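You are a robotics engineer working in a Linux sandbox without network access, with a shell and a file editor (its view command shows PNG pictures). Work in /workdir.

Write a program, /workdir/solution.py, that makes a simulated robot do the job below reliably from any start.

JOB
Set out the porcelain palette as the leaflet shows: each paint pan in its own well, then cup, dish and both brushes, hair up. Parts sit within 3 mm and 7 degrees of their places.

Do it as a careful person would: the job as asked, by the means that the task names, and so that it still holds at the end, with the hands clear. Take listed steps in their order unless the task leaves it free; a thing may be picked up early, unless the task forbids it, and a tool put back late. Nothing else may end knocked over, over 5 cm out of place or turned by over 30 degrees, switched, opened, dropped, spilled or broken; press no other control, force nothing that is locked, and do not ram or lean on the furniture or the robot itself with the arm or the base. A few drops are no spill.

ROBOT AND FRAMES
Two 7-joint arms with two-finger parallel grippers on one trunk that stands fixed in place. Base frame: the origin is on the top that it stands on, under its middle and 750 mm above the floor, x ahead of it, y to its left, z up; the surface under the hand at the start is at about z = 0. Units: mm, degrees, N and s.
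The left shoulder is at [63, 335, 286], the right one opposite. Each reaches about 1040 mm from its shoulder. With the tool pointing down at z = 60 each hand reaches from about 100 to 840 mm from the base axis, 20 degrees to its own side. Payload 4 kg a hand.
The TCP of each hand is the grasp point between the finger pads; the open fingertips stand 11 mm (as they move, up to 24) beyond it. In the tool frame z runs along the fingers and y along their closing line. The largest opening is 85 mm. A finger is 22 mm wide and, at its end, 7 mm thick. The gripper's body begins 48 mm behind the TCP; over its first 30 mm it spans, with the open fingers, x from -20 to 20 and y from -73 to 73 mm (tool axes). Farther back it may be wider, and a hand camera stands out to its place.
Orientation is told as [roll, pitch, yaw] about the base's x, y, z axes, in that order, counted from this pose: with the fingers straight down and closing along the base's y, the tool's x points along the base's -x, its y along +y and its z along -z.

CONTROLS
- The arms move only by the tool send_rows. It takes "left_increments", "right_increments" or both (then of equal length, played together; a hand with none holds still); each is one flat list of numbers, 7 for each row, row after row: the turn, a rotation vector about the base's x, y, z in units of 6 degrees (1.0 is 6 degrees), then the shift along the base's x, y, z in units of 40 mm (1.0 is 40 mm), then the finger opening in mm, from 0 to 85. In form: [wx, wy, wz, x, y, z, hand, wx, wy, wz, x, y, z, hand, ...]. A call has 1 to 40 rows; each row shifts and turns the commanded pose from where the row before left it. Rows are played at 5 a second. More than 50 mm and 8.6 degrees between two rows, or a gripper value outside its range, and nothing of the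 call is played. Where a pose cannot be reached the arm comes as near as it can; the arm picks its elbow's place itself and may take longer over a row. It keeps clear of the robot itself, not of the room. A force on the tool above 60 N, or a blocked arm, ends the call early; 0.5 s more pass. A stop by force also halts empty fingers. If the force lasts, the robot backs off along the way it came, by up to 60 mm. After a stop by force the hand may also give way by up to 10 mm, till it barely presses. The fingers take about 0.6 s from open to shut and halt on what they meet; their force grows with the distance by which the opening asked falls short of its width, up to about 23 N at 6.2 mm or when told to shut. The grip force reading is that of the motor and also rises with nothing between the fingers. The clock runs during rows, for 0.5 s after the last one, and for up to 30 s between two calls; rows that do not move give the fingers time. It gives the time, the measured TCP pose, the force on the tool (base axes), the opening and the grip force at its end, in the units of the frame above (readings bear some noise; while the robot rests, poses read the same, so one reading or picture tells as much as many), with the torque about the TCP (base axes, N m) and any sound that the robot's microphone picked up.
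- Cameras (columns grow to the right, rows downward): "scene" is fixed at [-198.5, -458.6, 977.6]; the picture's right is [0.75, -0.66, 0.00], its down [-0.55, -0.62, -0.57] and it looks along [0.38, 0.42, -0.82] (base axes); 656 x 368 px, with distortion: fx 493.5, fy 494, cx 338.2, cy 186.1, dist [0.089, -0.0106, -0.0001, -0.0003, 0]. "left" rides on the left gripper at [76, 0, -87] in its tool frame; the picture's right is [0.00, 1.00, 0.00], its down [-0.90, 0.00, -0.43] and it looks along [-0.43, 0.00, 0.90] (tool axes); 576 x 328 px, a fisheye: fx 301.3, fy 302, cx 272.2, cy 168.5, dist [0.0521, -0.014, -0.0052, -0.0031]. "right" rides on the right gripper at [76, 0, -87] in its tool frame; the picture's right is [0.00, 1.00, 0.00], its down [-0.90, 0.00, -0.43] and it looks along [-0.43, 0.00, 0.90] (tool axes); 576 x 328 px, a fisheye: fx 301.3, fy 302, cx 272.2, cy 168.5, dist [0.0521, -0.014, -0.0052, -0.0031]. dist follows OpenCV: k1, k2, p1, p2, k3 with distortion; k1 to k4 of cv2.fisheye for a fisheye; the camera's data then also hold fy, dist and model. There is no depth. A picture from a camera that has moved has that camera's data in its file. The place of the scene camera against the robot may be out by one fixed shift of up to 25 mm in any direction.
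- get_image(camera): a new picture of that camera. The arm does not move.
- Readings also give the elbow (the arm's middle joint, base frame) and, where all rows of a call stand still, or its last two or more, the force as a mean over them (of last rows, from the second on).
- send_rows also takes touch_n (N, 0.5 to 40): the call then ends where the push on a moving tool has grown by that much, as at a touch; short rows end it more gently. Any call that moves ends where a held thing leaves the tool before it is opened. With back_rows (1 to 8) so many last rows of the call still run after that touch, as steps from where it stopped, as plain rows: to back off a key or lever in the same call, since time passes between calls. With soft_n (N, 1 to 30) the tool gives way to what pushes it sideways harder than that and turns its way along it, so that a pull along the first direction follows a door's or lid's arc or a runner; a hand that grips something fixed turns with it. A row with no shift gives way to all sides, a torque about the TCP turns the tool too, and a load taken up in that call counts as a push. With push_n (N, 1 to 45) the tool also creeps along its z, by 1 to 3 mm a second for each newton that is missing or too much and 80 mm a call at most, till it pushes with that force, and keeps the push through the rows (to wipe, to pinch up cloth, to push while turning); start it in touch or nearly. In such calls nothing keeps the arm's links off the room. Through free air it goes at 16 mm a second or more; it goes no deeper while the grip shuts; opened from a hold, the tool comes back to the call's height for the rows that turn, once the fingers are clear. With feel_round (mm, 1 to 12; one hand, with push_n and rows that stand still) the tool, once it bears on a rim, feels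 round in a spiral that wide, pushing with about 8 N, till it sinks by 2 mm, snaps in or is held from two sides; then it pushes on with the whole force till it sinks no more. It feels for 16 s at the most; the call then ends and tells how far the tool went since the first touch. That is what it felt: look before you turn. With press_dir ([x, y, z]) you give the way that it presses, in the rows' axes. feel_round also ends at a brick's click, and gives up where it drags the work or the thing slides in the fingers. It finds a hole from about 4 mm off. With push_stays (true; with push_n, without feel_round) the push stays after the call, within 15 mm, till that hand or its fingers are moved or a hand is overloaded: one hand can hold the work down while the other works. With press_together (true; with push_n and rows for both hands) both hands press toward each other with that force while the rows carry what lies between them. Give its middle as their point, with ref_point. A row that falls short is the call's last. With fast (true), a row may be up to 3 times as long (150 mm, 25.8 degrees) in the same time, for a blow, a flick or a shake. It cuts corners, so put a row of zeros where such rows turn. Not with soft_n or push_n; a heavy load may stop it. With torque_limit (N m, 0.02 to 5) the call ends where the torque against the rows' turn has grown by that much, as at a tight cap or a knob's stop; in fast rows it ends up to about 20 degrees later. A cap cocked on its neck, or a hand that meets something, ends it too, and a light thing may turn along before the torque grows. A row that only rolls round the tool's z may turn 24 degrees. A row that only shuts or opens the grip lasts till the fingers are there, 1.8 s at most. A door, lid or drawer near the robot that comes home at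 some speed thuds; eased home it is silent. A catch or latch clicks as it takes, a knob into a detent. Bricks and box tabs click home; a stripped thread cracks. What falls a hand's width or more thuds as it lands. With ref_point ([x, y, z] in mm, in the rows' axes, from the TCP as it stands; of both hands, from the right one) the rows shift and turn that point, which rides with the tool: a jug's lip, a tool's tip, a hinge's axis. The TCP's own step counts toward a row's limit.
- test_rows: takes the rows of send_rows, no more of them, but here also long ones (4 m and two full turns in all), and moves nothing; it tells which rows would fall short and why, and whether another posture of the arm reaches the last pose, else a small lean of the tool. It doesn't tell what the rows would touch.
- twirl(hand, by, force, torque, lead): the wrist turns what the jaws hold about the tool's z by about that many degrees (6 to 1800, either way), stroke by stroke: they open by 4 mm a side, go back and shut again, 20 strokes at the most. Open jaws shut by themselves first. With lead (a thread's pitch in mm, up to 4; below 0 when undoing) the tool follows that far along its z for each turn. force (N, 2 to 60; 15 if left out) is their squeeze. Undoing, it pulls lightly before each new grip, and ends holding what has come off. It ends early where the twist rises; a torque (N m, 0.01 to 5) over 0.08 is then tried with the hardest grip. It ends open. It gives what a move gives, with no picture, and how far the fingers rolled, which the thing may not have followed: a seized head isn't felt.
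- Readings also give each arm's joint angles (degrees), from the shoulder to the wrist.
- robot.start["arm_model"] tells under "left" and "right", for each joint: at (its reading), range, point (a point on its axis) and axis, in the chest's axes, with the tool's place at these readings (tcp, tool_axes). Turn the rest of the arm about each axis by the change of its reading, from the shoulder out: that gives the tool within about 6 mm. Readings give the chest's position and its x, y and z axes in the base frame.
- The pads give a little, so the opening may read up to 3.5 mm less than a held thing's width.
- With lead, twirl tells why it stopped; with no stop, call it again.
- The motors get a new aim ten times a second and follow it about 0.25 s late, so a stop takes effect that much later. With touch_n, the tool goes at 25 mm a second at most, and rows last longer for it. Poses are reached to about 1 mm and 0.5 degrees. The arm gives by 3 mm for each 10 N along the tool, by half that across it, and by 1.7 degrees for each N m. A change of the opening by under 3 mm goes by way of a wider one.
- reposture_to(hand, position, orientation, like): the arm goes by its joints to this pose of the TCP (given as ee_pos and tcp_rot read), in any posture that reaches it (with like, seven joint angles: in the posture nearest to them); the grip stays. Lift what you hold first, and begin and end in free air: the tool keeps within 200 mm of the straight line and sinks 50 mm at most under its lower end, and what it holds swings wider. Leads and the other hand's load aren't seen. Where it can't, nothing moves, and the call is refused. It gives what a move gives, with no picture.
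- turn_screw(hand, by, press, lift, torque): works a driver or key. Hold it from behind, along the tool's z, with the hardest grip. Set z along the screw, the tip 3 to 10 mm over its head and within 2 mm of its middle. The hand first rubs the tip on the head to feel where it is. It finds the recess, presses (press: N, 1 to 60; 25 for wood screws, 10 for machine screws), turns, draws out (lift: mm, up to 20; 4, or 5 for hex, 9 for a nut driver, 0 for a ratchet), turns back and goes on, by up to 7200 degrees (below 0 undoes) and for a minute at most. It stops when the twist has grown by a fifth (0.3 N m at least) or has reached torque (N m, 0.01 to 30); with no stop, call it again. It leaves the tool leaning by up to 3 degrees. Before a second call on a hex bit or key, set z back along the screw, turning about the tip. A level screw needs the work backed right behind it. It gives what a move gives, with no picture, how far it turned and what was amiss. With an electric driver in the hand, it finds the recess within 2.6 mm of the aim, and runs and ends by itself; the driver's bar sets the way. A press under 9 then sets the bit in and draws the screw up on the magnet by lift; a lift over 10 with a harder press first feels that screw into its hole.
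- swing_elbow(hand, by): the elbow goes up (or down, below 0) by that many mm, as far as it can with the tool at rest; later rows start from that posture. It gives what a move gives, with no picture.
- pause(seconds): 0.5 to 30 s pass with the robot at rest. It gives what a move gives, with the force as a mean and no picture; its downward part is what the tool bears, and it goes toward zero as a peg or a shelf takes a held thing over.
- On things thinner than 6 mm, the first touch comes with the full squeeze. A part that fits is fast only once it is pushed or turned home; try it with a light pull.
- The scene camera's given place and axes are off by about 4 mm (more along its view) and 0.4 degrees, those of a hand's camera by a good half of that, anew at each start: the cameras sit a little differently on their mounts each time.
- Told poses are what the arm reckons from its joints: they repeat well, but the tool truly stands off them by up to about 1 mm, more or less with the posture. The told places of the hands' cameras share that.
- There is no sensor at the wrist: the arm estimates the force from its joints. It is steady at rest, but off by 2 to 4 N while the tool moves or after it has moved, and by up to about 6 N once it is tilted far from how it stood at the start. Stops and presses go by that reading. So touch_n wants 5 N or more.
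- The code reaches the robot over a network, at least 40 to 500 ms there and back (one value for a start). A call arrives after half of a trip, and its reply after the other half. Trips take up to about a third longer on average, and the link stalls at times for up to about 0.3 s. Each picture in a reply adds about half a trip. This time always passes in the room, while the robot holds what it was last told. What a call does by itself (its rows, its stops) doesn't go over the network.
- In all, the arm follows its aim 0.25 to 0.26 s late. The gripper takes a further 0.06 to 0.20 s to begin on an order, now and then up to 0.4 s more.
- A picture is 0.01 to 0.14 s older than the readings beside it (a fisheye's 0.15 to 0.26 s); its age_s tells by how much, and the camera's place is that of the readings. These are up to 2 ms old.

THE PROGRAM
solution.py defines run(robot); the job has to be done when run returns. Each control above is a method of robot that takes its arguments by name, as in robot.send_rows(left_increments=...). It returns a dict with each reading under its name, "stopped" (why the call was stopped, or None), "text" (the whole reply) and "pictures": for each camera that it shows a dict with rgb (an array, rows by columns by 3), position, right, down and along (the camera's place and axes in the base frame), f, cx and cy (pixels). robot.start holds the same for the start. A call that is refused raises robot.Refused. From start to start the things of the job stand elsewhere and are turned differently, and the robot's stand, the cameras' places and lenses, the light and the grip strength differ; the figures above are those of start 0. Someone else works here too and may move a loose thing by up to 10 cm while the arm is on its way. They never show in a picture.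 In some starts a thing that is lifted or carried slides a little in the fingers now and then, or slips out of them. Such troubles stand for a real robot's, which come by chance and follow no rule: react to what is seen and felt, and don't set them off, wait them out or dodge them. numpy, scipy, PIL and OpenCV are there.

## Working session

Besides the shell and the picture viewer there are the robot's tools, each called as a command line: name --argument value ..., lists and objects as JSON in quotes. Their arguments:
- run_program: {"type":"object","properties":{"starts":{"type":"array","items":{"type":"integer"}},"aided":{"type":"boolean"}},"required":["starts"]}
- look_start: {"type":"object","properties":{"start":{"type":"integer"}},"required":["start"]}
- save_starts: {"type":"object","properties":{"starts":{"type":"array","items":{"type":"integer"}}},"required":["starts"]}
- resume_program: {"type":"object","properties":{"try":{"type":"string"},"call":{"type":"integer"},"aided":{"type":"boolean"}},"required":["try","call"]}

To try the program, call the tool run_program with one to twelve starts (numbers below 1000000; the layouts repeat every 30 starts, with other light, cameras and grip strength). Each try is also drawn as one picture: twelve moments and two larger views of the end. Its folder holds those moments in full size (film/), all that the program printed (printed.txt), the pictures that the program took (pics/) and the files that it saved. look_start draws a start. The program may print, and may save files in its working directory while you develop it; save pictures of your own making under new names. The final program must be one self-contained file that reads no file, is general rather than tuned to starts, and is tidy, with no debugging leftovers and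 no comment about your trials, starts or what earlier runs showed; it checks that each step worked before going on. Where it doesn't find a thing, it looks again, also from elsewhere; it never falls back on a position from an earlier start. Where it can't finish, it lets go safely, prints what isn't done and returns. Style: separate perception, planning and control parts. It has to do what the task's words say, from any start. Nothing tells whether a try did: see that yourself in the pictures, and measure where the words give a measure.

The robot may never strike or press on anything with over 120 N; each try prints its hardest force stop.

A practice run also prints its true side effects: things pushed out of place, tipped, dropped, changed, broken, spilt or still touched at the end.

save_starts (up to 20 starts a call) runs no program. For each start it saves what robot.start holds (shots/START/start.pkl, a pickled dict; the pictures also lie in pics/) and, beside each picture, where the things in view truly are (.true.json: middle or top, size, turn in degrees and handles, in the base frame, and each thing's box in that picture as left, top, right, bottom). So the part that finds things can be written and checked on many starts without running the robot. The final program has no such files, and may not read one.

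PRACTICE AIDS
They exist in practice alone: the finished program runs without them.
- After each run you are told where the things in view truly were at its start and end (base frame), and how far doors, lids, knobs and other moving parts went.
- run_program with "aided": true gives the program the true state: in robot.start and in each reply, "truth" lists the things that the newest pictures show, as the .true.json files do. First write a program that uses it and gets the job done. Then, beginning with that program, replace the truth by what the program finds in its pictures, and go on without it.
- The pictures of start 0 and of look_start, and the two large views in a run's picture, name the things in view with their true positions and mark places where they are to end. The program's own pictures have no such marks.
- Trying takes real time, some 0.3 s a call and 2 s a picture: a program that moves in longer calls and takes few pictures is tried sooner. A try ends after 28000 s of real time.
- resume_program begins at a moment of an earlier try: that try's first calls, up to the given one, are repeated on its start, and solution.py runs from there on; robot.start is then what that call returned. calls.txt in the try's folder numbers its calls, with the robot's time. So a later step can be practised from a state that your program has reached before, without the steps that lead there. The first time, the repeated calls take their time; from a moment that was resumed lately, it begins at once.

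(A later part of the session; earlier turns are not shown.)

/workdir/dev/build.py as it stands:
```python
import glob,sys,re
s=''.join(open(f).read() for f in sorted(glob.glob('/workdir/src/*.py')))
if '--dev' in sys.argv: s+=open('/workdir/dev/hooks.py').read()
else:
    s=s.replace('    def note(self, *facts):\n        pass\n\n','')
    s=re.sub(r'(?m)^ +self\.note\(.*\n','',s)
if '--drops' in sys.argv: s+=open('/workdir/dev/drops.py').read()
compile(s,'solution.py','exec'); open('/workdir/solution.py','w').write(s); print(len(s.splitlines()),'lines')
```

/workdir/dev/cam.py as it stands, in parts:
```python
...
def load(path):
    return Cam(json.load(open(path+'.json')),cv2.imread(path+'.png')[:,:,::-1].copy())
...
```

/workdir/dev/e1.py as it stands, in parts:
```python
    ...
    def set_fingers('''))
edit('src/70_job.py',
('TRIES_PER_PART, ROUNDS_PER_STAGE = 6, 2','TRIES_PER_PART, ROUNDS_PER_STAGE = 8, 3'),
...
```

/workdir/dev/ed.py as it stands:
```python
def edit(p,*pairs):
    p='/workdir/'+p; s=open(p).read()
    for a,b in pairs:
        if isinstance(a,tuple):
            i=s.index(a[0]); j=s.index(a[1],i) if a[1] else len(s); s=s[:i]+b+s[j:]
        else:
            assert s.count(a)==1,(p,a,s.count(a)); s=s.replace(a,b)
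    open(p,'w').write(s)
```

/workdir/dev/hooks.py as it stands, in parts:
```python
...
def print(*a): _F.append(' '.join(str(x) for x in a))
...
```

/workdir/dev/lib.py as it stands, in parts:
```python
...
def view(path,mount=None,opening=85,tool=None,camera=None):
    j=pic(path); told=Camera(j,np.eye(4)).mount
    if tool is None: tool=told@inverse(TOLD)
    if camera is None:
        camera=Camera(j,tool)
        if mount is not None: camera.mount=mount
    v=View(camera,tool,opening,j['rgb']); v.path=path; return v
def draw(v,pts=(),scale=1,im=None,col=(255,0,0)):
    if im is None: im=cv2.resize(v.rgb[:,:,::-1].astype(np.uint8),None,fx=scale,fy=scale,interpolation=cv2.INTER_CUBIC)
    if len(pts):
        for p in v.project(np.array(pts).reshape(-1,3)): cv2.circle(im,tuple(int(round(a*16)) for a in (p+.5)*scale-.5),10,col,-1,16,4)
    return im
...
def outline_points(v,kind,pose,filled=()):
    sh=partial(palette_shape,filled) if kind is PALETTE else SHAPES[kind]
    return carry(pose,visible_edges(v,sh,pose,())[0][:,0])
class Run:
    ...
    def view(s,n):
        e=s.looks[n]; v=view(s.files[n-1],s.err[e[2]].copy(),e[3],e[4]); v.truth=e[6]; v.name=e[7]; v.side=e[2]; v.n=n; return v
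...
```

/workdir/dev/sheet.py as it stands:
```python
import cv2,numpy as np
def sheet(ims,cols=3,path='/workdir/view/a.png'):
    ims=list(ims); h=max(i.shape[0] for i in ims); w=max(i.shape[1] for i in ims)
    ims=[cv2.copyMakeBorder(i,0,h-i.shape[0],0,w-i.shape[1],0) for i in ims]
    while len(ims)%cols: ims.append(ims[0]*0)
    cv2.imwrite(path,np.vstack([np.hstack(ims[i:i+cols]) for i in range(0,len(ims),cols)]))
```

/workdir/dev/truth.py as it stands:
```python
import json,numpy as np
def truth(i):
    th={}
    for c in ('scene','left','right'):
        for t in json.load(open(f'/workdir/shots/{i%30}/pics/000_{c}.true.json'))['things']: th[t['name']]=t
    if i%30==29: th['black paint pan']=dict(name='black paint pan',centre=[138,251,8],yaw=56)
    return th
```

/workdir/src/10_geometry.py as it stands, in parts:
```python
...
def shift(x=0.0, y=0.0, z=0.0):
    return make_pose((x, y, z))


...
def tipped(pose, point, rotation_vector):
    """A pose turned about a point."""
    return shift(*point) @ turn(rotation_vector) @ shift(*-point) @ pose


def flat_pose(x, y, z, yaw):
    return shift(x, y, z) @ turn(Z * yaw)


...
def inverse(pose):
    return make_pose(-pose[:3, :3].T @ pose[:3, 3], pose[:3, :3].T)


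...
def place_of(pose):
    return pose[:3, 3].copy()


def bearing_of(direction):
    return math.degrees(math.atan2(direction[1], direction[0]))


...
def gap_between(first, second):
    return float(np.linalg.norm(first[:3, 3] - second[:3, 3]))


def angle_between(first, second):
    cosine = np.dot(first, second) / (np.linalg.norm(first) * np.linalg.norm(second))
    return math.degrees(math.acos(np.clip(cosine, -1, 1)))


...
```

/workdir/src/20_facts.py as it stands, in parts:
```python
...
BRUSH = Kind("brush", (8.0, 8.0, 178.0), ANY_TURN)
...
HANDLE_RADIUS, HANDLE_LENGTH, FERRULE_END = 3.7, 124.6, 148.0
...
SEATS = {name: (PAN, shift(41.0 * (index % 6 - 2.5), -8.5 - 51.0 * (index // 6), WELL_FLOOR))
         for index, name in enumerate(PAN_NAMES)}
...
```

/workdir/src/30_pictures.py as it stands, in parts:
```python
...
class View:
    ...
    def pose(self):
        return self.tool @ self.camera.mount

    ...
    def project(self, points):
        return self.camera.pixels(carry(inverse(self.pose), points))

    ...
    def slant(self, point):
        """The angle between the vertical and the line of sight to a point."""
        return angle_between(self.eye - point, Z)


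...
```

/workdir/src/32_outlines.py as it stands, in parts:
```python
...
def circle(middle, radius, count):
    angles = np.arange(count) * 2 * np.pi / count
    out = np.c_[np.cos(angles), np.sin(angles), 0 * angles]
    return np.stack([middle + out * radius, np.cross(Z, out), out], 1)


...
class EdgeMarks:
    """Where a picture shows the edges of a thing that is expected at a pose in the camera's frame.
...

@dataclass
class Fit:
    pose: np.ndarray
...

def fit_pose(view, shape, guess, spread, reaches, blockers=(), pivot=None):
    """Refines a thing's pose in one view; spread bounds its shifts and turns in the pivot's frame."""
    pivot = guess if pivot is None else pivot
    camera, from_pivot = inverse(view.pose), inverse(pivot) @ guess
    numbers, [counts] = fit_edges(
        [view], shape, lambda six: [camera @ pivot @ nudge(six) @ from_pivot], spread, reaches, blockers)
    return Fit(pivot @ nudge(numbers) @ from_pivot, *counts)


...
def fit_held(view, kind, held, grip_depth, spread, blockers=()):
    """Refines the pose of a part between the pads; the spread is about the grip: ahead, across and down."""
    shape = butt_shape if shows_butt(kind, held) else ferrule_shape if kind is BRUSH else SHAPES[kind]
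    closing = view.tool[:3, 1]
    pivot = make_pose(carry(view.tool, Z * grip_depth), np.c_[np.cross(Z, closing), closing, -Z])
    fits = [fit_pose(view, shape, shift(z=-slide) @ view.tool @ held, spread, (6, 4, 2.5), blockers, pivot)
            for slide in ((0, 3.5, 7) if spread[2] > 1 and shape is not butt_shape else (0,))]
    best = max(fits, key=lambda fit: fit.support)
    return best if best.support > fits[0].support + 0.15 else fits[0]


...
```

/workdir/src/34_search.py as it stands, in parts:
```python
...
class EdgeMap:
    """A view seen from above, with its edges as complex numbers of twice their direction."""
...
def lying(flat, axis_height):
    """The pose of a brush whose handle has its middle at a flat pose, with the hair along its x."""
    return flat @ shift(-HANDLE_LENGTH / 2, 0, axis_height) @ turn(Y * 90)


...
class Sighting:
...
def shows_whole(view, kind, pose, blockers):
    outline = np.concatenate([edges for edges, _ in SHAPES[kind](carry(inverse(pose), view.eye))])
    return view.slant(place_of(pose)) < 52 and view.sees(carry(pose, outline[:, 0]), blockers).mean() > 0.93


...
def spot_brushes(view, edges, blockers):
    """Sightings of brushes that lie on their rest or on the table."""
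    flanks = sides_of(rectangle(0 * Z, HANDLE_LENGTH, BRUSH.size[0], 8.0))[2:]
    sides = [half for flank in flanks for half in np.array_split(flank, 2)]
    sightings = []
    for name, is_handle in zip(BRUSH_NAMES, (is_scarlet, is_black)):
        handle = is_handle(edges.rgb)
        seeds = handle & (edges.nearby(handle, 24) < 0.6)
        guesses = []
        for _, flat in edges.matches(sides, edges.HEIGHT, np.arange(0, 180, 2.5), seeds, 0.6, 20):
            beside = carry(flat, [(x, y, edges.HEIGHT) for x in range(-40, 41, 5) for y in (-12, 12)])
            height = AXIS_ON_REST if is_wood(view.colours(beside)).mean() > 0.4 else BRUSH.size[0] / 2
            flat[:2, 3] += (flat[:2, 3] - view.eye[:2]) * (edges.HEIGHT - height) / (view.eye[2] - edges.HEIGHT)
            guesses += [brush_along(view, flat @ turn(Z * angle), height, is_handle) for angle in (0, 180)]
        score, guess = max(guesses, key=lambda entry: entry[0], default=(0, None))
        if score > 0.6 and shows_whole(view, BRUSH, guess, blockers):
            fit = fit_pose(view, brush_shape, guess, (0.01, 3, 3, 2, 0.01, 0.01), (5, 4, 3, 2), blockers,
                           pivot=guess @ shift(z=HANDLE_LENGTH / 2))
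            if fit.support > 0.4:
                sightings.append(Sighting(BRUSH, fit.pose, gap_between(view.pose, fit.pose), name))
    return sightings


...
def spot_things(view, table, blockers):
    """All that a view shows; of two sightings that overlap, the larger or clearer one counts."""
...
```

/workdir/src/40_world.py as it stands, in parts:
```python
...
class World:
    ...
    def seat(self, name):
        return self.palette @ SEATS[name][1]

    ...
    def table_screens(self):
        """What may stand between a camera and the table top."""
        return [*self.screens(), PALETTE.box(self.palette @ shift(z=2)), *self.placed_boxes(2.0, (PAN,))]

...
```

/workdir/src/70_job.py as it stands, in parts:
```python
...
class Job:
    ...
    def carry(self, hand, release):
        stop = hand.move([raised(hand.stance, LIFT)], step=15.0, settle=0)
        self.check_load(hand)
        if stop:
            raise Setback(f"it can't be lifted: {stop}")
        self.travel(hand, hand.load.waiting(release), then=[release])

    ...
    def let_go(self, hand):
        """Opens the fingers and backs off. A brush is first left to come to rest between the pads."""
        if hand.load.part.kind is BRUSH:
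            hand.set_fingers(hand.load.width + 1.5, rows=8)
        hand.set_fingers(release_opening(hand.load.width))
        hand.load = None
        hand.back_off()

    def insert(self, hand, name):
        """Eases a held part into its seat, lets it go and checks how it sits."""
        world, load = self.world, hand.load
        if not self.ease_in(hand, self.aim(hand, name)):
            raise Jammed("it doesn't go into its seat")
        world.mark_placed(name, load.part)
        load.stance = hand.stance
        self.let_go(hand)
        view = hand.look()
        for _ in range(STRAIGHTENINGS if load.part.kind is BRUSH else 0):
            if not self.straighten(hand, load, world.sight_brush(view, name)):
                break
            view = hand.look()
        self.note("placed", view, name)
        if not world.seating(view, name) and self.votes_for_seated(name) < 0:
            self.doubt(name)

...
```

```bash
cd /workdir/dev && python3 - <<'EOF'
from lib import *
r=Run('040_start133'); W=World(*r.room); W.placed=list(SEATS)[:14]
_ba=brush_along
def brush_along(view,flat,h,ish):
    s,p=_ba(view,flat,h,ish)
    if s>0.1: print('    guess',round(s,2),p[:3,3],p[:3,2],shows_whole(view,BRUSH,p,W.table_screens()),view.slant(place_of(p)))
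    return s,p
import lib; lib.brush_along=brush_along
_fp=lib.fit_pose
def fp(*a,**k):
    f=_fp(*a,**k)
    if a[1] is lib.brush_shape: print('    fit',f.agreeing,f.in_view,f.pose[:3,3])
    return f
lib.fit_pose=fp
for n in (95,96,97):
    v=r.view(n); print(n,v.side,[(s.name,s.pose[:3,3]) for s in spot_things(v,W.table,W.table_screens())])
print([e for e in r.log if e[0]=='pick'][-4:-2])
EOF
```

```text
    guess 1.78 [ 207.82 -441.57    4.  ] [0.5  0.87 0.  ] True 17.79454856451832
    guess 1.55 [ 209.5  -442.89    4.  ] [0.5  0.87 0.  ] True 17.858026851881657
    guess 1.8 [ 212.57 -444.21    4.  ] [0.46 0.89 0.  ] True 17.77946557528492
    guess 1.61 [ 208.77 -443.23    4.  ] [0.5  0.87 0.  ] True 18.019959734455757
    fit 27 71 [ 212.41 -445.49    4.  ]
    guess 1.38 [ 351.99 -461.94   20.  ] [0.98 0.17 0.  ] False 34.06827949845724
    guess 0.34 [  52.38 -238.07    4.  ] [ 1.   -0.04  0.  ] False 48.453353835418376
    guess 1.38 [ 351.23 -462.33   20.  ] [0.98 0.17 0.  ] False 33.99299646773113
    guess 1.45 [ 352.11 -467.17   20.  ] [0.98 0.22 0.  ] True 34.70859193126814
    guess 0.31 [  52.22 -237.45    4.  ] [ 1.   -0.04  0.  ] False 48.513111863228005
    guess 1.39 [ 351.5  -462.01   20.  ] [0.98 0.17 0.  ] False 33.99914553346826
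    guess 0.34 [  52.13 -238.61    4.  ] [ 1.   -0.04  0.  ] False 48.43909038772416
    guess 1.37 [ 351.94 -462.73   20.  ] [0.98 0.17 0.  ] False 34.15311476909235
    fit 58 68 [ 348.43 -463.88   20.  ]
95 left [('black brush', array([ 348.43, -463.88,   20.  ]))]
    guess 1.18 [ 208.58 -442.7     4.  ] [0.5  0.87 0.  ] True 28.31351305426635
    guess 1.17 [ 208.16 -442.37    4.  ] [0.5  0.87 0.  ] True 28.363970161310586
    guess 1.11 [ 207.56 -442.04    4.  ] [0.5  0.87 0.  ] True 28.439755782349145
    guess 1.17 [ 209.73 -443.21    4.  ] [0.5  0.87 0.  ] True 28.16226509292963
    fit 40 71 [ 207.61 -441.88    4.  ]
96 right [('red brush', array([ 207.61, -441.88,    4.  ]))]
    guess 1.43 [ 207.74 -441.21    4.  ] [0.5  0.87 0.  ] True 17.77278338538655
    guess 1.45 [ 208.25 -442.25    4.  ] [0.5  0.87 0.  ] True 17.923080721334397
    guess 1.36 [ 209.26 -443.06    4.  ] [0.5  0.87 0.  ] True 17.964440828443383
    guess 1.44 [ 212.58 -444.86    4.  ] [0.46 0.89 0.  ] True 17.954979153359155
    fit 46 71 [ 208.09 -442.64    4.  ]
    guess 1.32 [ 351.94 -462.59   20.  ] [0.98 0.17 0.  ] False 34.37166064714465
    guess 0.28 [  50.89 -238.53    4.  ] [ 1.   -0.04  0.  ] False 48.91569453473511
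    guess 1.35 [ 352.21 -462.02   20.  ] [0.98 0.17 0.  ] False 34.34914883987639
    guess 0.29 [  51.72 -237.95    4.  ] [ 1.   -0.04  0.  ] False 48.87973442680593
    guess 1.2 [ 352.62 -463.51   20.  ] [0.98 0.17 0.  ] False 34.589589965722276
    guess 1.43 [ 351.44 -461.21   20.  ] [0.98 0.17 0.  ] False 34.12776748483083
    guess 0.29 [  52.07 -239.2     4.  ] [ 1.   -0.04  0.  ] False 48.758055235800384
    guess 1.3 [ 350.18 -464.86   20.  ] [0.98 0.22 0.  ] True 34.36041048628339
97 left [('red brush', array([ 208.09, -442.64,    4.  ]))]
[('pick', 93, 'brush', array([[  -0.  ,   -0.17,    0.99,  357.7 ],
       [  -0.  ,    0.99,    0.17, -511.84],
       [  -1.  ,   -0.  ,   -0.  ,   20.  ],
       [   0.  ,    0.  ,    0.  ,    1.  ]])), ('pick', 97, 'brush', array([[  -0.  ,   -0.87,    0.5 ,  208.09],
       [  -0.  ,    0.5 ,    0.87, -442.64],
       [  -1.  ,   -0.  ,   -0.  ,    4.  ],
       [   0.  ,    0.  ,    0.  ,    1.  ]]))]
```

```bash
cd /workdir && python3 - <<'EOF'
import sys; sys.path.insert(0,'dev')
from ed import edit
edit('src/34_search.py',
('''            fit = fit_pose(view, brush_shape, guess, (0.01, 3, 3, 2, 0.01, 0.01), (5, 4, 3, 2), blockers,
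                           pivot=guess @ shift(z=HANDLE_LENGTH / 2))
''','''            pivot = guess @ shift(z=HANDLE_LENGTH / 2)
            fits = [fit_pose(view, brush_shape, tipped(guess, place_of(pivot), Z * angle),
                             (0.01, 3, 3, 2, 0.01, 0.01), (5, 4, 3, 2), blockers, pivot) for angle in (0, -2.5, 2.5)]
            fit = max(fits, key=lambda fit: fit.agreeing)
'''))
edit('src/70_job.py',
('''        load.stance = hand.stance
        self.let_go(hand)
''','''        load.stance, load.held = hand.stance, inverse(hand.pose) @ world.seat(name)
        self.let_go(hand)
'''))
EOF
cd dev && cat > t_multi.py <<'EOF'
from lib import *
import lib,os
from multiprocessing import Pool
def one(d):
    r=Run(d); W=World(*r.room); out=[]
    picks=[e for e in r.log if e[0]=='pick' and e[2]=='brush']
    for n in sorted(set([e[1] for e in picks]+list(range(1,11)))):
        v=r.view(n); F=[]
        def fp(*a,**k):
            f=fit_pose(*a,**k); F.append(f); return f
        lib.fit_pose=fp
        spot_brushes(v,EdgeMap(v,W.table),W.table_screens())
        for i in range(0,len(F),3):
            a=F[i]; b=max(F[i:i+3],key=lambda f:f.agreeing)
            out.append((d,n,round(a.support,2),round(b.support,2),round(gap_between(a.pose,b.pose),1),round(angle_between(a.pose[:3,2],b.pose[:3,2]),1)))
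    return out
if __name__=='__main__':
    ds=[os.path.basename(os.path.dirname(f)) for f in sorted(glob.glob('/workdir/runs/0[34][0-9]_start*/log.pkl')) if f.split('/')[-2][:3] in('030','031','040','041')]
    R=[e for o in Pool(2).map(one,ds,1) for e in o]
    print(len(R),'accepted before',sum(e[2]>0.4 for e in R),'after',sum(e[3]>0.4 for e in R))
    for e in R:
        if e[4]>1.2 or e[2]<=0.4: print(e)
EOF
timeout 550 python3 t_multi.py
```

```text
267 accepted before 266 after 267
('030_start47', 102, 0.54, 0.61, 1.7, 1.1)
('030_start51', 6, 0.55, 0.69, 2.3, 2.4)
('030_start53', 6, 0.45, 0.56, 2.6, 1.3)
('030_start53', 10, 0.58, 0.69, 3.0, 2.3)
('030_start55', 10, 0.72, 0.89, 3.4, 0.6)
('031_start58', 3, 0.62, 0.7, 1.6, 1.3)
('031_start58', 9, 0.59, 0.68, 1.5, 1.2)
('040_start133', 9, 0.39, 0.56, 7.7, 3.9)
('040_start133', 9, 0.69, 0.7, 1.4, 0.9)
('040_start133', 93, 0.56, 0.59, 1.6, 1.7)
('040_start156', 7, 0.48, 0.55, 3.6, 2.6)
('040_start162', 3, 0.62, 0.75, 1.4, 0.8)
('040_start193', 95, 0.44, 0.49, 1.4, 3.2)
('040_start223', 7, 0.72, 0.75, 1.6, 1.4)
('041_start193', 7, 0.49, 0.65, 3.7, 1.9)
```

```bash
cd /workdir/dev && python3 - <<'EOF'
from lib import *
import lib
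T=[]
for d,n in (('040_start193',95),('040_start133',93),('030_start47',102)):
    r=Run(d); W=World(*r.room); v=r.view(n); F=[]
    def fp(*a,**k):
        f=fit_pose(*a,**k); F.append(f); return f
    lib.fit_pose=fp
    spot_brushes(v,EdgeMap(v,W.table),W.table_screens())
    for i in range(0,len(F),3):
        print(d,[(f.agreeing,f.in_view,f.pose[:2,3].round(1).tolist(),round(bearing_of(f.pose[:3,2]),1)) for f in F[i:i+3]])
    b=max(F[:3],key=lambda f:f.agreeing)
    im=draw(v,outline_points(v,BRUSH,F[0].pose),3,None,(255,0,0)); im=draw(v,outline_points(v,BRUSH,b.pose),3,im,(0,255,0))
    c=int(v.project(carry(b.pose,Z*70))[0]*3); T.append(im[:,max(c-200,0):max(c-200,0)+400])
cv2.imwrite('/workdir/view/a.png',np.hstack(T))
EOF
```

```text
040_start193 [(31, 71, [208.4, -444.3], 61.7), (35, 71, [207.2, -443.5], 58.5), (31, 71, [208.5, -444.3], 61.8)]
040_start193 [(57, 66, [349.6, -462.7], 10.3), (58, 66, [349.6, -462.7], 10.3), (53, 66, [352.1, -462.3], 10.3)]
040_start133 [(40, 71, [357.7, -511.8], 9.8), (42, 71, [357.5, -510.3], 8.1), (40, 71, [357.7, -512.0], 9.9)]
040_start133 [(47, 71, [349.4, -463.3], 9.9), (47, 71, [349.3, -462.8], 9.5), (47, 71, [349.4, -463.3], 9.9)]
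030_start47 [(38, 71, [209.6, -326.2], 2.3), (39, 71, [209.6, -326.2], 2.3), (43, 71, [209.7, -327.9], 3.4)]
```

View /workdir/view/a.png

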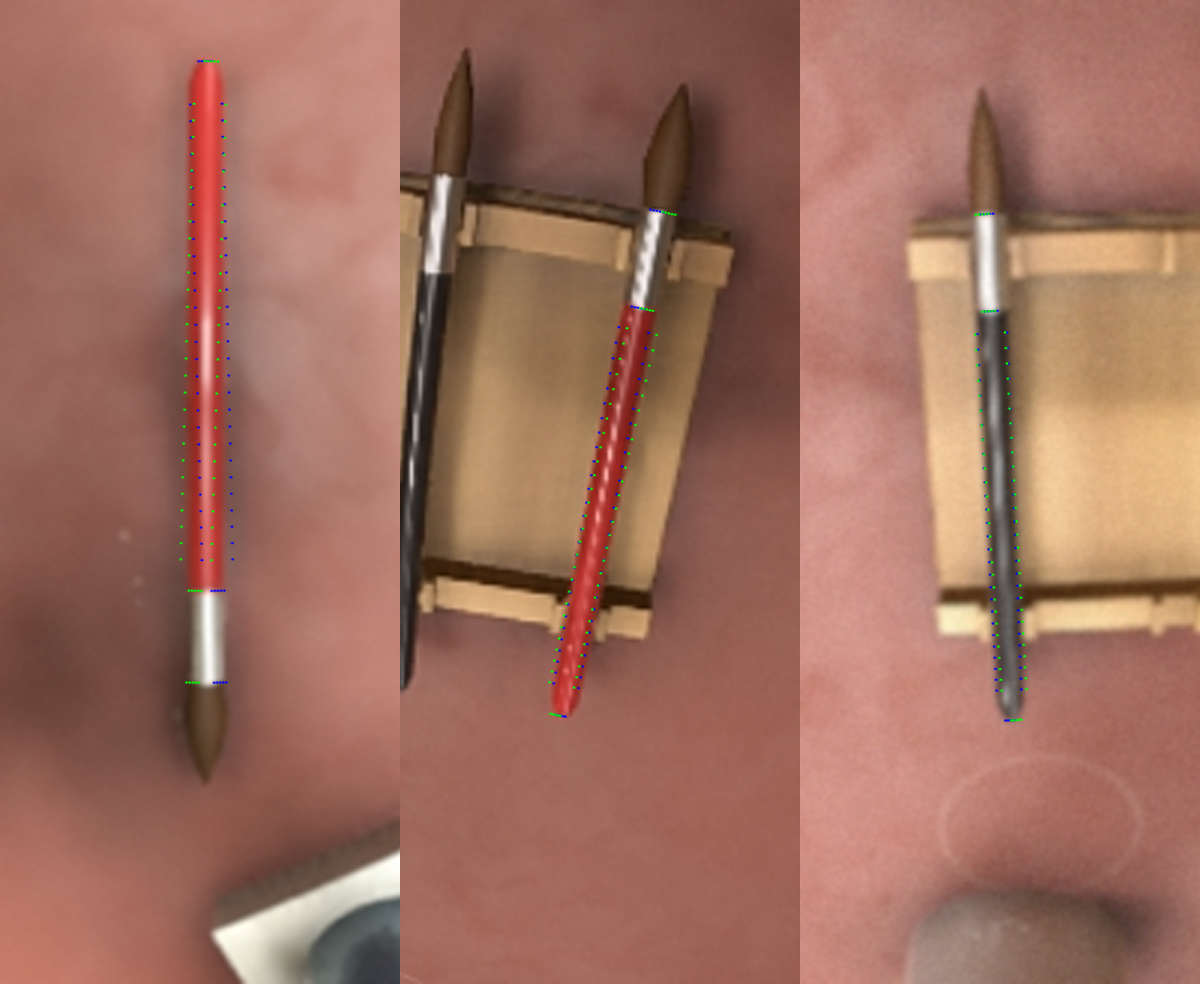

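```bash
cd /workdir && python3 - <<'EOF'
import sys; sys.path.insert(0,'dev')
from ed import edit
edit('src/32_outlines.py',
('''def fit_pose(view, shape, guess, spread, reaches, blockers=(), pivot=None):
''','''def likeliest(fits):
    """The first of some fits, unless another is clearly better."""
    best = max(fits, key=lambda fit: fit.support)
    return best if best.support > fits[0].support + 0.15 else fits[0]


def fit_pose(view, shape, guess, spread, reaches, blockers=(), pivot=None):
'''),
(('''    fits = [fit_pose(view, shape, shift(z=-slide) @ view.tool @ held''','''@dataclass
class Calibration'''),'''    slides = (0, 3.5, 7) if spread[2] > 1 and shape is not butt_shape else (0,)
    return likeliest([fit_pose(view, shape, shift(z=-slide) @ view.tool @ held, spread, (6, 4, 2.5), blockers, pivot)
                      for slide in slides])


'''))
edit('src/34_search.py',
(('''            pivot = guess @ shift(z=HANDLE_LENGTH / 2)
''','''            if fit.support > 0.4:
                sightings.append(Sighting(BRUSH'''),'''            pivot, spread = guess @ shift(z=HANDLE_LENGTH / 2), (0.01, 3, 3, 2, 0.01, 0.01)
            fit = likeliest([fit_pose(view, brush_shape, tipped(guess, place_of(pivot), Z * angle), spread,
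                                      (5, 4, 3, 2), blockers, pivot) for angle in (0, -2.5, 2.5)])
'''))
EOF
python3 dev/build.py && python3 dev/lint.py; diff dev/frozen_v3.py solution.py; cd dev; python3 - <<'EOF'
from lib import *
r=Run('040_start133'); W=World(*r.room); W.placed=list(SEATS)[:14]
for n in (93,95,96,97):
    v=r.view(n); print(n,v.side,[(s.name,s.pose[:3,3],round(bearing_of(s.pose[:3,2]),1)) for s in spot_things(v,W.table,W.table_screens())])
EOF
```

```text
2417 lines
undefined set()
502a503,506
> def butt_shape(eye):
>     return [(across_brush(eye, 0.0, 2.0 * np.sign(eye[2]), -Z), handle_core(eye))]
> 
> 
506,507c510
<     edges += list(across_brush(eye, 0.0, 2.0 * np.sign(eye[2]), -Z))
<     return [(np.array(edges), handle_core(eye)), *ferrule_shape(eye)]
---
>     return [(np.array(edges), handle_core(eye)), *butt_shape(eye), *ferrule_shape(eye)]
617a621,626
> def likeliest(fits):
>     """The first of some fits, unless another is clearly better."""
>     best = max(fits, key=lambda fit: fit.support)
>     return best if best.support > fits[0].support + 0.15 else fits[0]
> 
> 
626a636,640
> def shows_butt(kind, held):
>     """Whether a held part is a brush with its butt, not its ferrule, on the camera's side of the fingers."""
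>     return kind is BRUSH and held[0, 2] < 0
> 
> 
629c643,644
<     shape, closing = ferrule_shape if kind is BRUSH else SHAPES[kind], view.tool[:3, 1]
---
>     shape = butt_shape if shows_butt(kind, held) else ferrule_shape if kind is BRUSH else SHAPES[kind]
>     closing = view.tool[:3, 1]
631,634c646,648
<     fits = [fit_pose(view, shape, shift(z=-slide) @ view.tool @ held, spread, (6, 4, 2.5), blockers, pivot)
<             for slide in ((0, 3.5, 7) if spread[2] > 1 else (0,))]
<     best = max(fits, key=lambda fit: fit.support)
<     return best if best.support > fits[0].support + 0.15 else fits[0]
---
>     slides = (0, 3.5, 7) if spread[2] > 1 and shape is not butt_shape else (0,)
>     return likeliest([fit_pose(view, shape, shift(z=-slide) @ view.tool @ held, spread, (6, 4, 2.5), blockers, pivot)
>                       for slide in slides])
887,888c901,903
<             fit = fit_pose(view, brush_shape, guess, (0.01, 3, 3, 2, 0.01, 0.01), (5, 4, 3, 2), blockers,
<                            pivot=guess @ shift(z=HANDLE_LENGTH / 2))
---
>             pivot, spread = guess @ shift(z=HANDLE_LENGTH / 2), (0.01, 3, 3, 2, 0.01, 0.01)
>             fit = likeliest([fit_pose(view, brush_shape, tipped(guess, place_of(pivot), Z * angle), spread,
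>                                       (5, 4, 3, 2), blockers, pivot) for angle in (0, -2.5, 2.5)])
1590,1591c1605,1606
<         def grasps(for_table):
<             return [grasp for grasp in self.grasps(self.part, stances_now, for_table)
---
>         def grasps(part, for_table=False):
>             return [grasp for grasp in self.grasps(part, stances_now, for_table)
1595,1596c1610,1611
<             return self.righting_move(grasps(True), stances_now)
<         for grasp, release in self.transfers(grasps(False), seat):
---
>             return self.righting_move(grasps(self.part, True), stances_now)
>         for grasp, release in self.transfers(grasps(self.part), seat):
1599c1614
<         choice = grasps(True)[:6]
---
>         choice = grasps(self.part, True)[:6]
1602c1617
<                 if (self.transfers(self.grasps(replace(self.part, pose=spot), stances_now), seat)
---
>                 if (self.transfers(grasps(replace(self.part, pose=spot)), seat)
1697c1712
< def aim_after_touch(target, eye, pose, kind, excess):
---
> def aim_after_touch(target, sight, excess):
1703d1717
<     sight = carry(pose, Z * kind.size[2]) - eye
1885c1899
< TURNED_UPRIGHT = (1, 0.2, 1.5, 0.1, 0.1, 0.1)
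---
> GRIPPED_BUTT_AHEAD, TURNED_UPRIGHT = (1, 0.1, 2.5, 0.1, 0.1, 0.1), (1, 0.2, 1.5, 0.1, 0.1, 0.1)
2235c2249
<             self.measure_load(hand, GRIPPED)
---
>             self.measure_load(hand, GRIPPED_BUTT_AHEAD if shows_butt(part.kind, grasp.held) else GRIPPED)
2279c2293
<         load.stance = hand.stance
---
>         load.stance, load.held = hand.stance, inverse(hand.pose) @ world.seat(name)
2331a2346,2357
>     def lower_anew(self, hand, target, depth, sighted):
>         """Lifts a part off a rim and lowers it again, aimed by the height of the touch; gives the new target.
> 
>         The part's pose is known from the line of sight to the point on it that is sighted.
>         """
>         sight = carry(hand.pose @ hand.load.held, sighted) - hand.eye
>         target = aim_after_touch(target, sight, hand.stance[2] - target[2] - depth)
>         hand.move([raised(hand.stance, 4), raised(target, depth + 4)], step=4.0, settle=0)
>         hand.lower_to_touch(target, 5)
>         self.check_load(hand)
>         return target
> 
2333a2360,2363
>         if shows_butt(BRUSH, hand.load.held):
>             target = self.lower_anew(hand, target, HOLE_DEPTH, 0 * Z)
>             if hand.stance[2] - target[2] < HOLE_DEPTH / 2:
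>                 return True
2348,2353c2378,2379
<         target = load.stance_for(seat, hand.stance)
<         excess = hand.stance[2] - target[2] - WELL_DEPTH
<         target = aim_after_touch(target, hand.eye, hand.pose @ load.held, load.part.kind, excess)
<         hand.move([raised(hand.stance, 4), raised(target, WELL_DEPTH + 4)], step=4.0, settle=0)
<         height = hand.lower_to_touch(target, 5)
<         if height > WELL_DEPTH / 2:
---
>         target = self.lower_anew(hand, load.stance_for(seat, hand.stance), WELL_DEPTH, Z * load.part.kind.size[2])
>         if hand.stance[2] - target[2] > WELL_DEPTH / 2:
93 right [('red brush', array([ 357.7 , -511.84,   20.  ]), 9.8), ('black brush', array([ 349.38, -463.33,   20.  ]), 9.9), (None, array([ 508.36, -465.98,    0.  ]), 143.5), (None, array([ 371.97, -490.84,    0.  ]), -167.7)]
95 left [('black brush', array([ 348.43, -463.88,   20.  ]), 10.4)]
96 right [('red brush', array([ 207.61, -441.88,    4.  ]), 58.3)]
97 left [('red brush', array([ 208.09, -442.64,    4.  ]), 60.1)]
```

```bash
cd /workdir/dev; python3 - <<'EOF'
from lib import *
import lib
r=Run('040_start133'); W=World(*r.room); W.placed=list(SEATS)[:14]
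v=r.view(95); F=[]
def fp(*a,**k):
    f=fit_pose(*a,**k); F.append(f); print(a[2][:2,3],round(bearing_of(a[2][:3,2]),1),'->',f.agreeing,f.in_view,f.pose[:2,3],round(bearing_of(f.pose[:3,2]),1)); return f
lib.fit_pose=fp
spot_brushes(v,EdgeMap(v,W.table),W.table_screens())
p=lying(flat_pose(208,-442.3,0,60)@shift(HANDLE_LENGTH/2),4); print(p[:3,3]); 
p[:2,3]=208,-442.3
f=fp(v,brush_shape,p,(0.01,3,3,2,0.01,0.01),(5,4,3,2),(),p@shift(z=62))
ims=[]
for g in (F[0],F[1],f):
    m=EdgeMarks(v,brush_shape,inverse(v.pose)@g.pose,3,())
    im=draw(v,outline_points(v,BRUSH,g.pose),4,None,(255,0,0))
    for q in m.found: cv2.circle(im,tuple(int(a) for a in (q+.5)*4),2,(0,255,0),-1)
    ims.append(im[:1050,950:1250])
cv2.imwrite('/workdir/view/a.png',np.hstack(ims))
EOF
```

```text
[ 212.57 -444.21] 62.5 -> 27 71 [ 212.41 -445.49] 63.5
[ 210.18 -442.9 ] 60.0 -> 32 71 [ 206.05 -443.23] 56.9
[ 215.   -445.41] 65.0 -> 17 71 [ 217.06 -448.01] 67.4
[ 352.11 -467.17] 12.5 -> 58 68 [ 348.43 -463.88] 10.4
[ 351.58 -464.5 ] 10.0 -> 59 68 [ 348.14 -462.72] 9.8
[ 352.76 -469.81] 15.0 -> 48 66 [ 352.19 -463.2 ] 10.5
[ 208.  -442.3    4. ]
[ 208.  -442.3] 60.0 -> 48 71 [ 207.66 -442.53] 60.0
```

View /workdir/view/a.png

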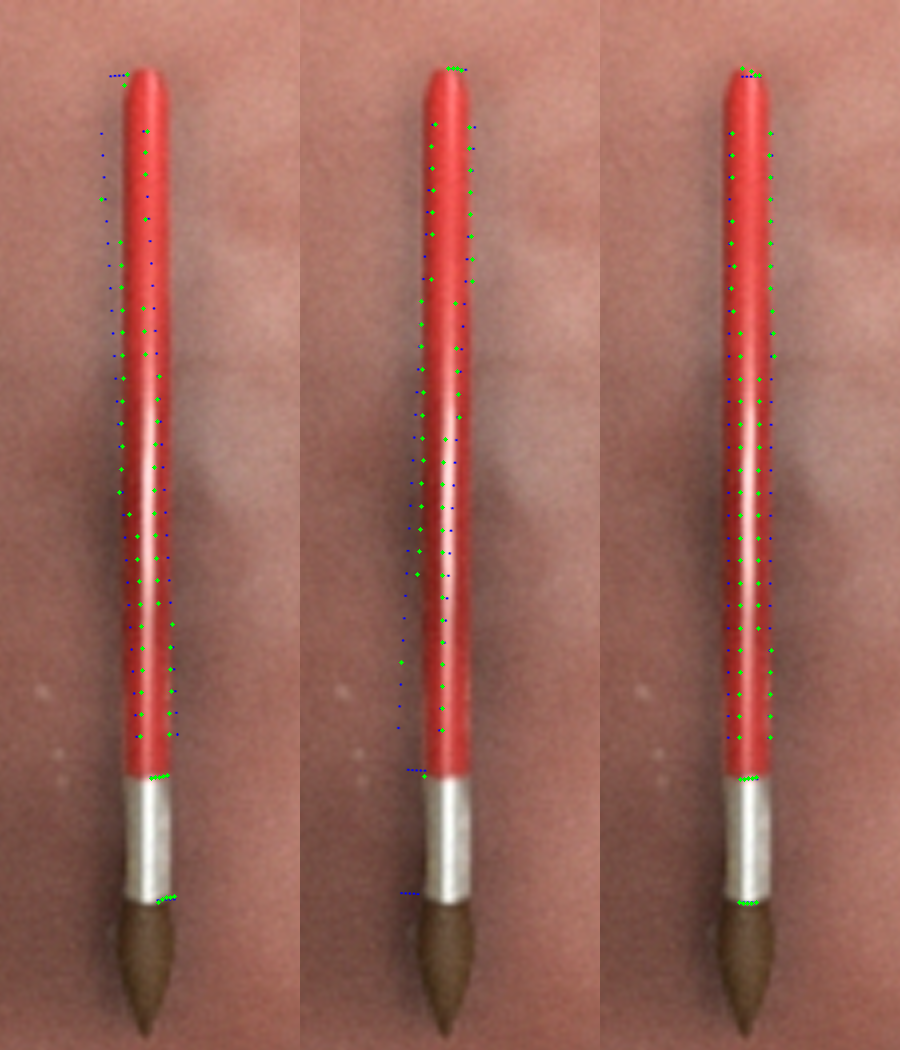

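```bash
cd /workdir && python3 - <<'EOF'
import sys; sys.path.insert(0,'dev')
from ed import edit
edit('src/34_search.py',
(('''        score, guess = max(guesses, key=lambda entry: entry[0], default=(0, None))
''','''            if fit.support > 0.4:
                sightings.append(Sighting(BRUSH'''),'''        guesses = [guess for score, guess in sorted(guesses, key=lambda entry: -entry[0]) if score > 0.6]
        if guesses and shows_whole(view, BRUSH, guesses[0], blockers):
            fit = likeliest([fit_pose(view, brush_shape, guess, (0.01, 3, 3, 2, 0.01, 0.01), (5, 4, 3, 2), blockers,
                                      pivot=guess @ shift(z=HANDLE_LENGTH / 2))
                             for guess in guesses if gap_between(guess, guesses[0]) < 15])
'''))
EOF
python3 dev/build.py && python3 dev/lint.py; cd dev; cat > t_multi.py <<'EOF'
from lib import *
import lib,os
from multiprocessing import Pool
def one(d):
    r=Run(d); W=World(*r.room); out=[]
    picks=[e for e in r.log if e[0]=='pick' and e[2]=='brush']
    for n in sorted(set([e[1] for e in picks]+list(range(1,11))+[95]*(d=='040_start133'))):
        v=r.view(n)
        def lk(F):
            a=F[0]; b=likeliest(F)
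            out.append((d,n,len(F),round(a.support,2),round(b.support,2),round(gap_between(a.pose,b.pose),1),round(angle_between(a.pose[:3,2],b.pose[:3,2]),1))); return b
        lib.likeliest=lk
        spot_brushes(v,EdgeMap(v,W.table),W.table_screens())
    return out
if __name__=='__main__':
    ds=[os.path.basename(os.path.dirname(f)) for f in sorted(glob.glob('/workdir/runs/0[34][0-9]_start*/log.pkl')) if f.split('/')[-2][:3] in('030','031','040','041')]
    R=[e for o in Pool(2).map(one,ds,1) for e in o]
    print(len(R),'accepted before',sum(e[3]>0.4 for e in R),'after',sum(e[4]>0.4 for e in R))
    for e in R:
        if e[5]>0 or e[3]<=0.4: print(e)
EOF
timeout 550 python3 t_multi.py
```

```text
2417 lines
undefined set()
269 accepted before 267 after 268
('030_start50', 9, 3, 0.68, 0.92, 1.0, 0.4)
('030_start53', 6, 4, 0.45, 0.73, 5.4, 2.9)
('031_start59', 3, 3, 0.66, 0.92, 1.2, 0.1)
('040_start133', 9, 3, 0.39, 0.39, 0.0, 0.0)
('040_start133', 95, 4, 0.38, 0.68, 5.3, 3.2)
('040_start162', 3, 4, 0.51, 0.8, 8.9, 0.5)
('040_start162', 3, 4, 0.62, 0.77, 1.2, 0.5)
('040_start162', 10, 4, 0.73, 0.92, 0.4, 0.6)
('040_start223', 93, 5, 0.48, 0.72, 1.1, 1.6)
('041_start162', 3, 4, 0.59, 0.79, 8.3, 0.0)
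('041_start163', 85, 4, 0.42, 0.69, 0.3, 1.2)
```

```bash
cd /workdir && cp solution.py dev/frozen_v4.py && cat dev/measure.py dev/brushes.py && head -2 dev/m034.txt && ls runs/040_start133
```

```text
import sys,numpy as np
# per start: number | palette x y yaw | 12 pans x y z yaw | cup x y z | dish x y z yaw | red brush x y z
seats=[(41*(i%6-2.5),-8.5-51*(i//6),17) for i in range(12)]+[(-92,51.5,35),(-18,51.5,20),(56,51.5,105)]
for line in sys.stdin:
    if not line.strip(): continue
    f=[np.array(p.split(),float) for p in line.split('|')]; n=int(f[0][0]); px,py,pw=f[1]; T=f[2:]; assert len(T)==15,(n,len(T))
    def offs(w,dx=0,dy=0):
        c,s=np.cos(np.radians(w)),np.sin(np.radians(w))
        return np.array([t[:3]-(px+dx+c*x-s*y,py+dy+s*x+c*y,z) for t,(x,y,z) in zip(T,seats)])
    w=min(pw+np.linspace(-.5,.5,21),key=lambda w:(offs(w)[:14]**2).sum())  # the told turn is rounded to a degree
    d=np.linalg.norm(offs(w),axis=1)
    yaw=max([abs((t[3]-w+90)%180-90) for t in T[:12]]+[abs((T[13][3]-w+45)%90-45)])
    print(n,'pans %.1f cup %.1f dish %.1f red brush %.1f mm; turn %.1f deg'%(d[:12].max(),*d[12:],yaw),'OK' if d.max()<3 and yaw<7 else 'FAIL')
# brushes.py RUN "start x y yaw" ... : measures both brushes in the last pictures of unaided runs
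from lib import *
run=sys.argv[1]; tiles=[]
for spec in sys.argv[2:]:
    n,x,y,w=spec.split(); P=flat_pose(float(x),float(y),0,float(w))
    files=[f for f in sorted(glob.glob(f'/workdir/runs/{run}_start{n}/pics/*.png'),key=lambda f:int(f.split('/')[-1].split('_')[0])) if 'scene' not in f][-22:]
    res={b:[] for b in BRUSH_NAMES}
    for f in files:
        v=view(f,opening=85)
        if gap_between(v.pose,P)>480: continue
        scr=socket_boxes(P)+[SEATS[k][0].box(P@SEATS[k][1],2) for k in ('cup','dish',*BRUSH_NAMES)]
        for op in (85,17):
            v.fingers=finger_boxes(v.tool,op)
            fp=fit_pose(v,partial(palette_shape,list(SEATS)),P,(6,6,5,0.6,0.6,2),(16,10,5,3,2),scr)
            if fp.support>0.6 and fp.agreeing>120: break
        else: continue
        for b in BRUSH_NAMES:
            seat=fp.pose@SEATS[b][1]; aside=unit(np.cross(Z,v.eye-place_of(seat)))
            fits=[fit_pose(v,brush_shape,tipped(seat,place_of(seat),np.cross(Z,aside)*a),(0.5,0.5,4,1.5,1.5,0.01),(10,6,4,2.5),socket_boxes(fp.pose)) for a in (0,-2.2,2.2)]
            ft=max(fits,key=lambda f:f.agreeing)
            if ft.agreeing>=36 and ft.support>0.7:
                off=carry(inverse(seat)@ft.pose,Z*89)-Z*89
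                res[b].append((float(np.linalg.norm(off[:2])),float(off[2]),tilt_of(inverse(seat)@ft.pose),f,v,seat))
    print(n,*[f"| {b}: {len(r)} views, middle off {np.median([e[0] for e in r]):.1f} mm (last {r[-1][0]:.1f}), z {np.median([e[1] for e in r]):+.1f}, lean {np.median([e[2] for e in r]):.1f}" if r else f'| {b}: none' for b,r in res.items()])
    if res['black brush']:
        e=res['black brush'][-1]; im=draw(e[4],carry(e[5],[Z*h for h in (30,89,124.6,148,178)]),1,col=(0,255,0)); cv2.putText(im,n,(5,18),0,0.6,(0,255,255),2); tiles.append(im)
tiles+=[tiles[0]*0]*(-len(tiles)%3); cv2.imwrite('/workdir/view/a.png',np.vstack([np.hstack(tiles[i:i+3]) for i in range(0,len(tiles),3)]))
112|374 -15 -96|376 88 17 84|372 47 17 -96|367 6 17 -97|363 -35 17 84|359 -76 17 84|354 -117 17 -96|326 93 17 -96|321 52 17 -96|316 11 17 -96|312 -30 17 -97|308 -70 17 -96|303 -111 17 84|435 70 35|426 -3 20 174|419 -76 105
113|412 79 -93|408 182 17 88|407 140 17 -93|405 99 17 -93|402 59 17 87|401 18 17 88|399 -23 17 -93|358 184 17 87|356 143 17 -93|353 102 17 -93|351 62 17 87|350 20 17 87|348 -20 17 -93|468 168 35|465 95 20 -3|461 21 105
calls.txt
film
film.png
log.pkl
log.txt
pics
printed.txt
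solution.py
```

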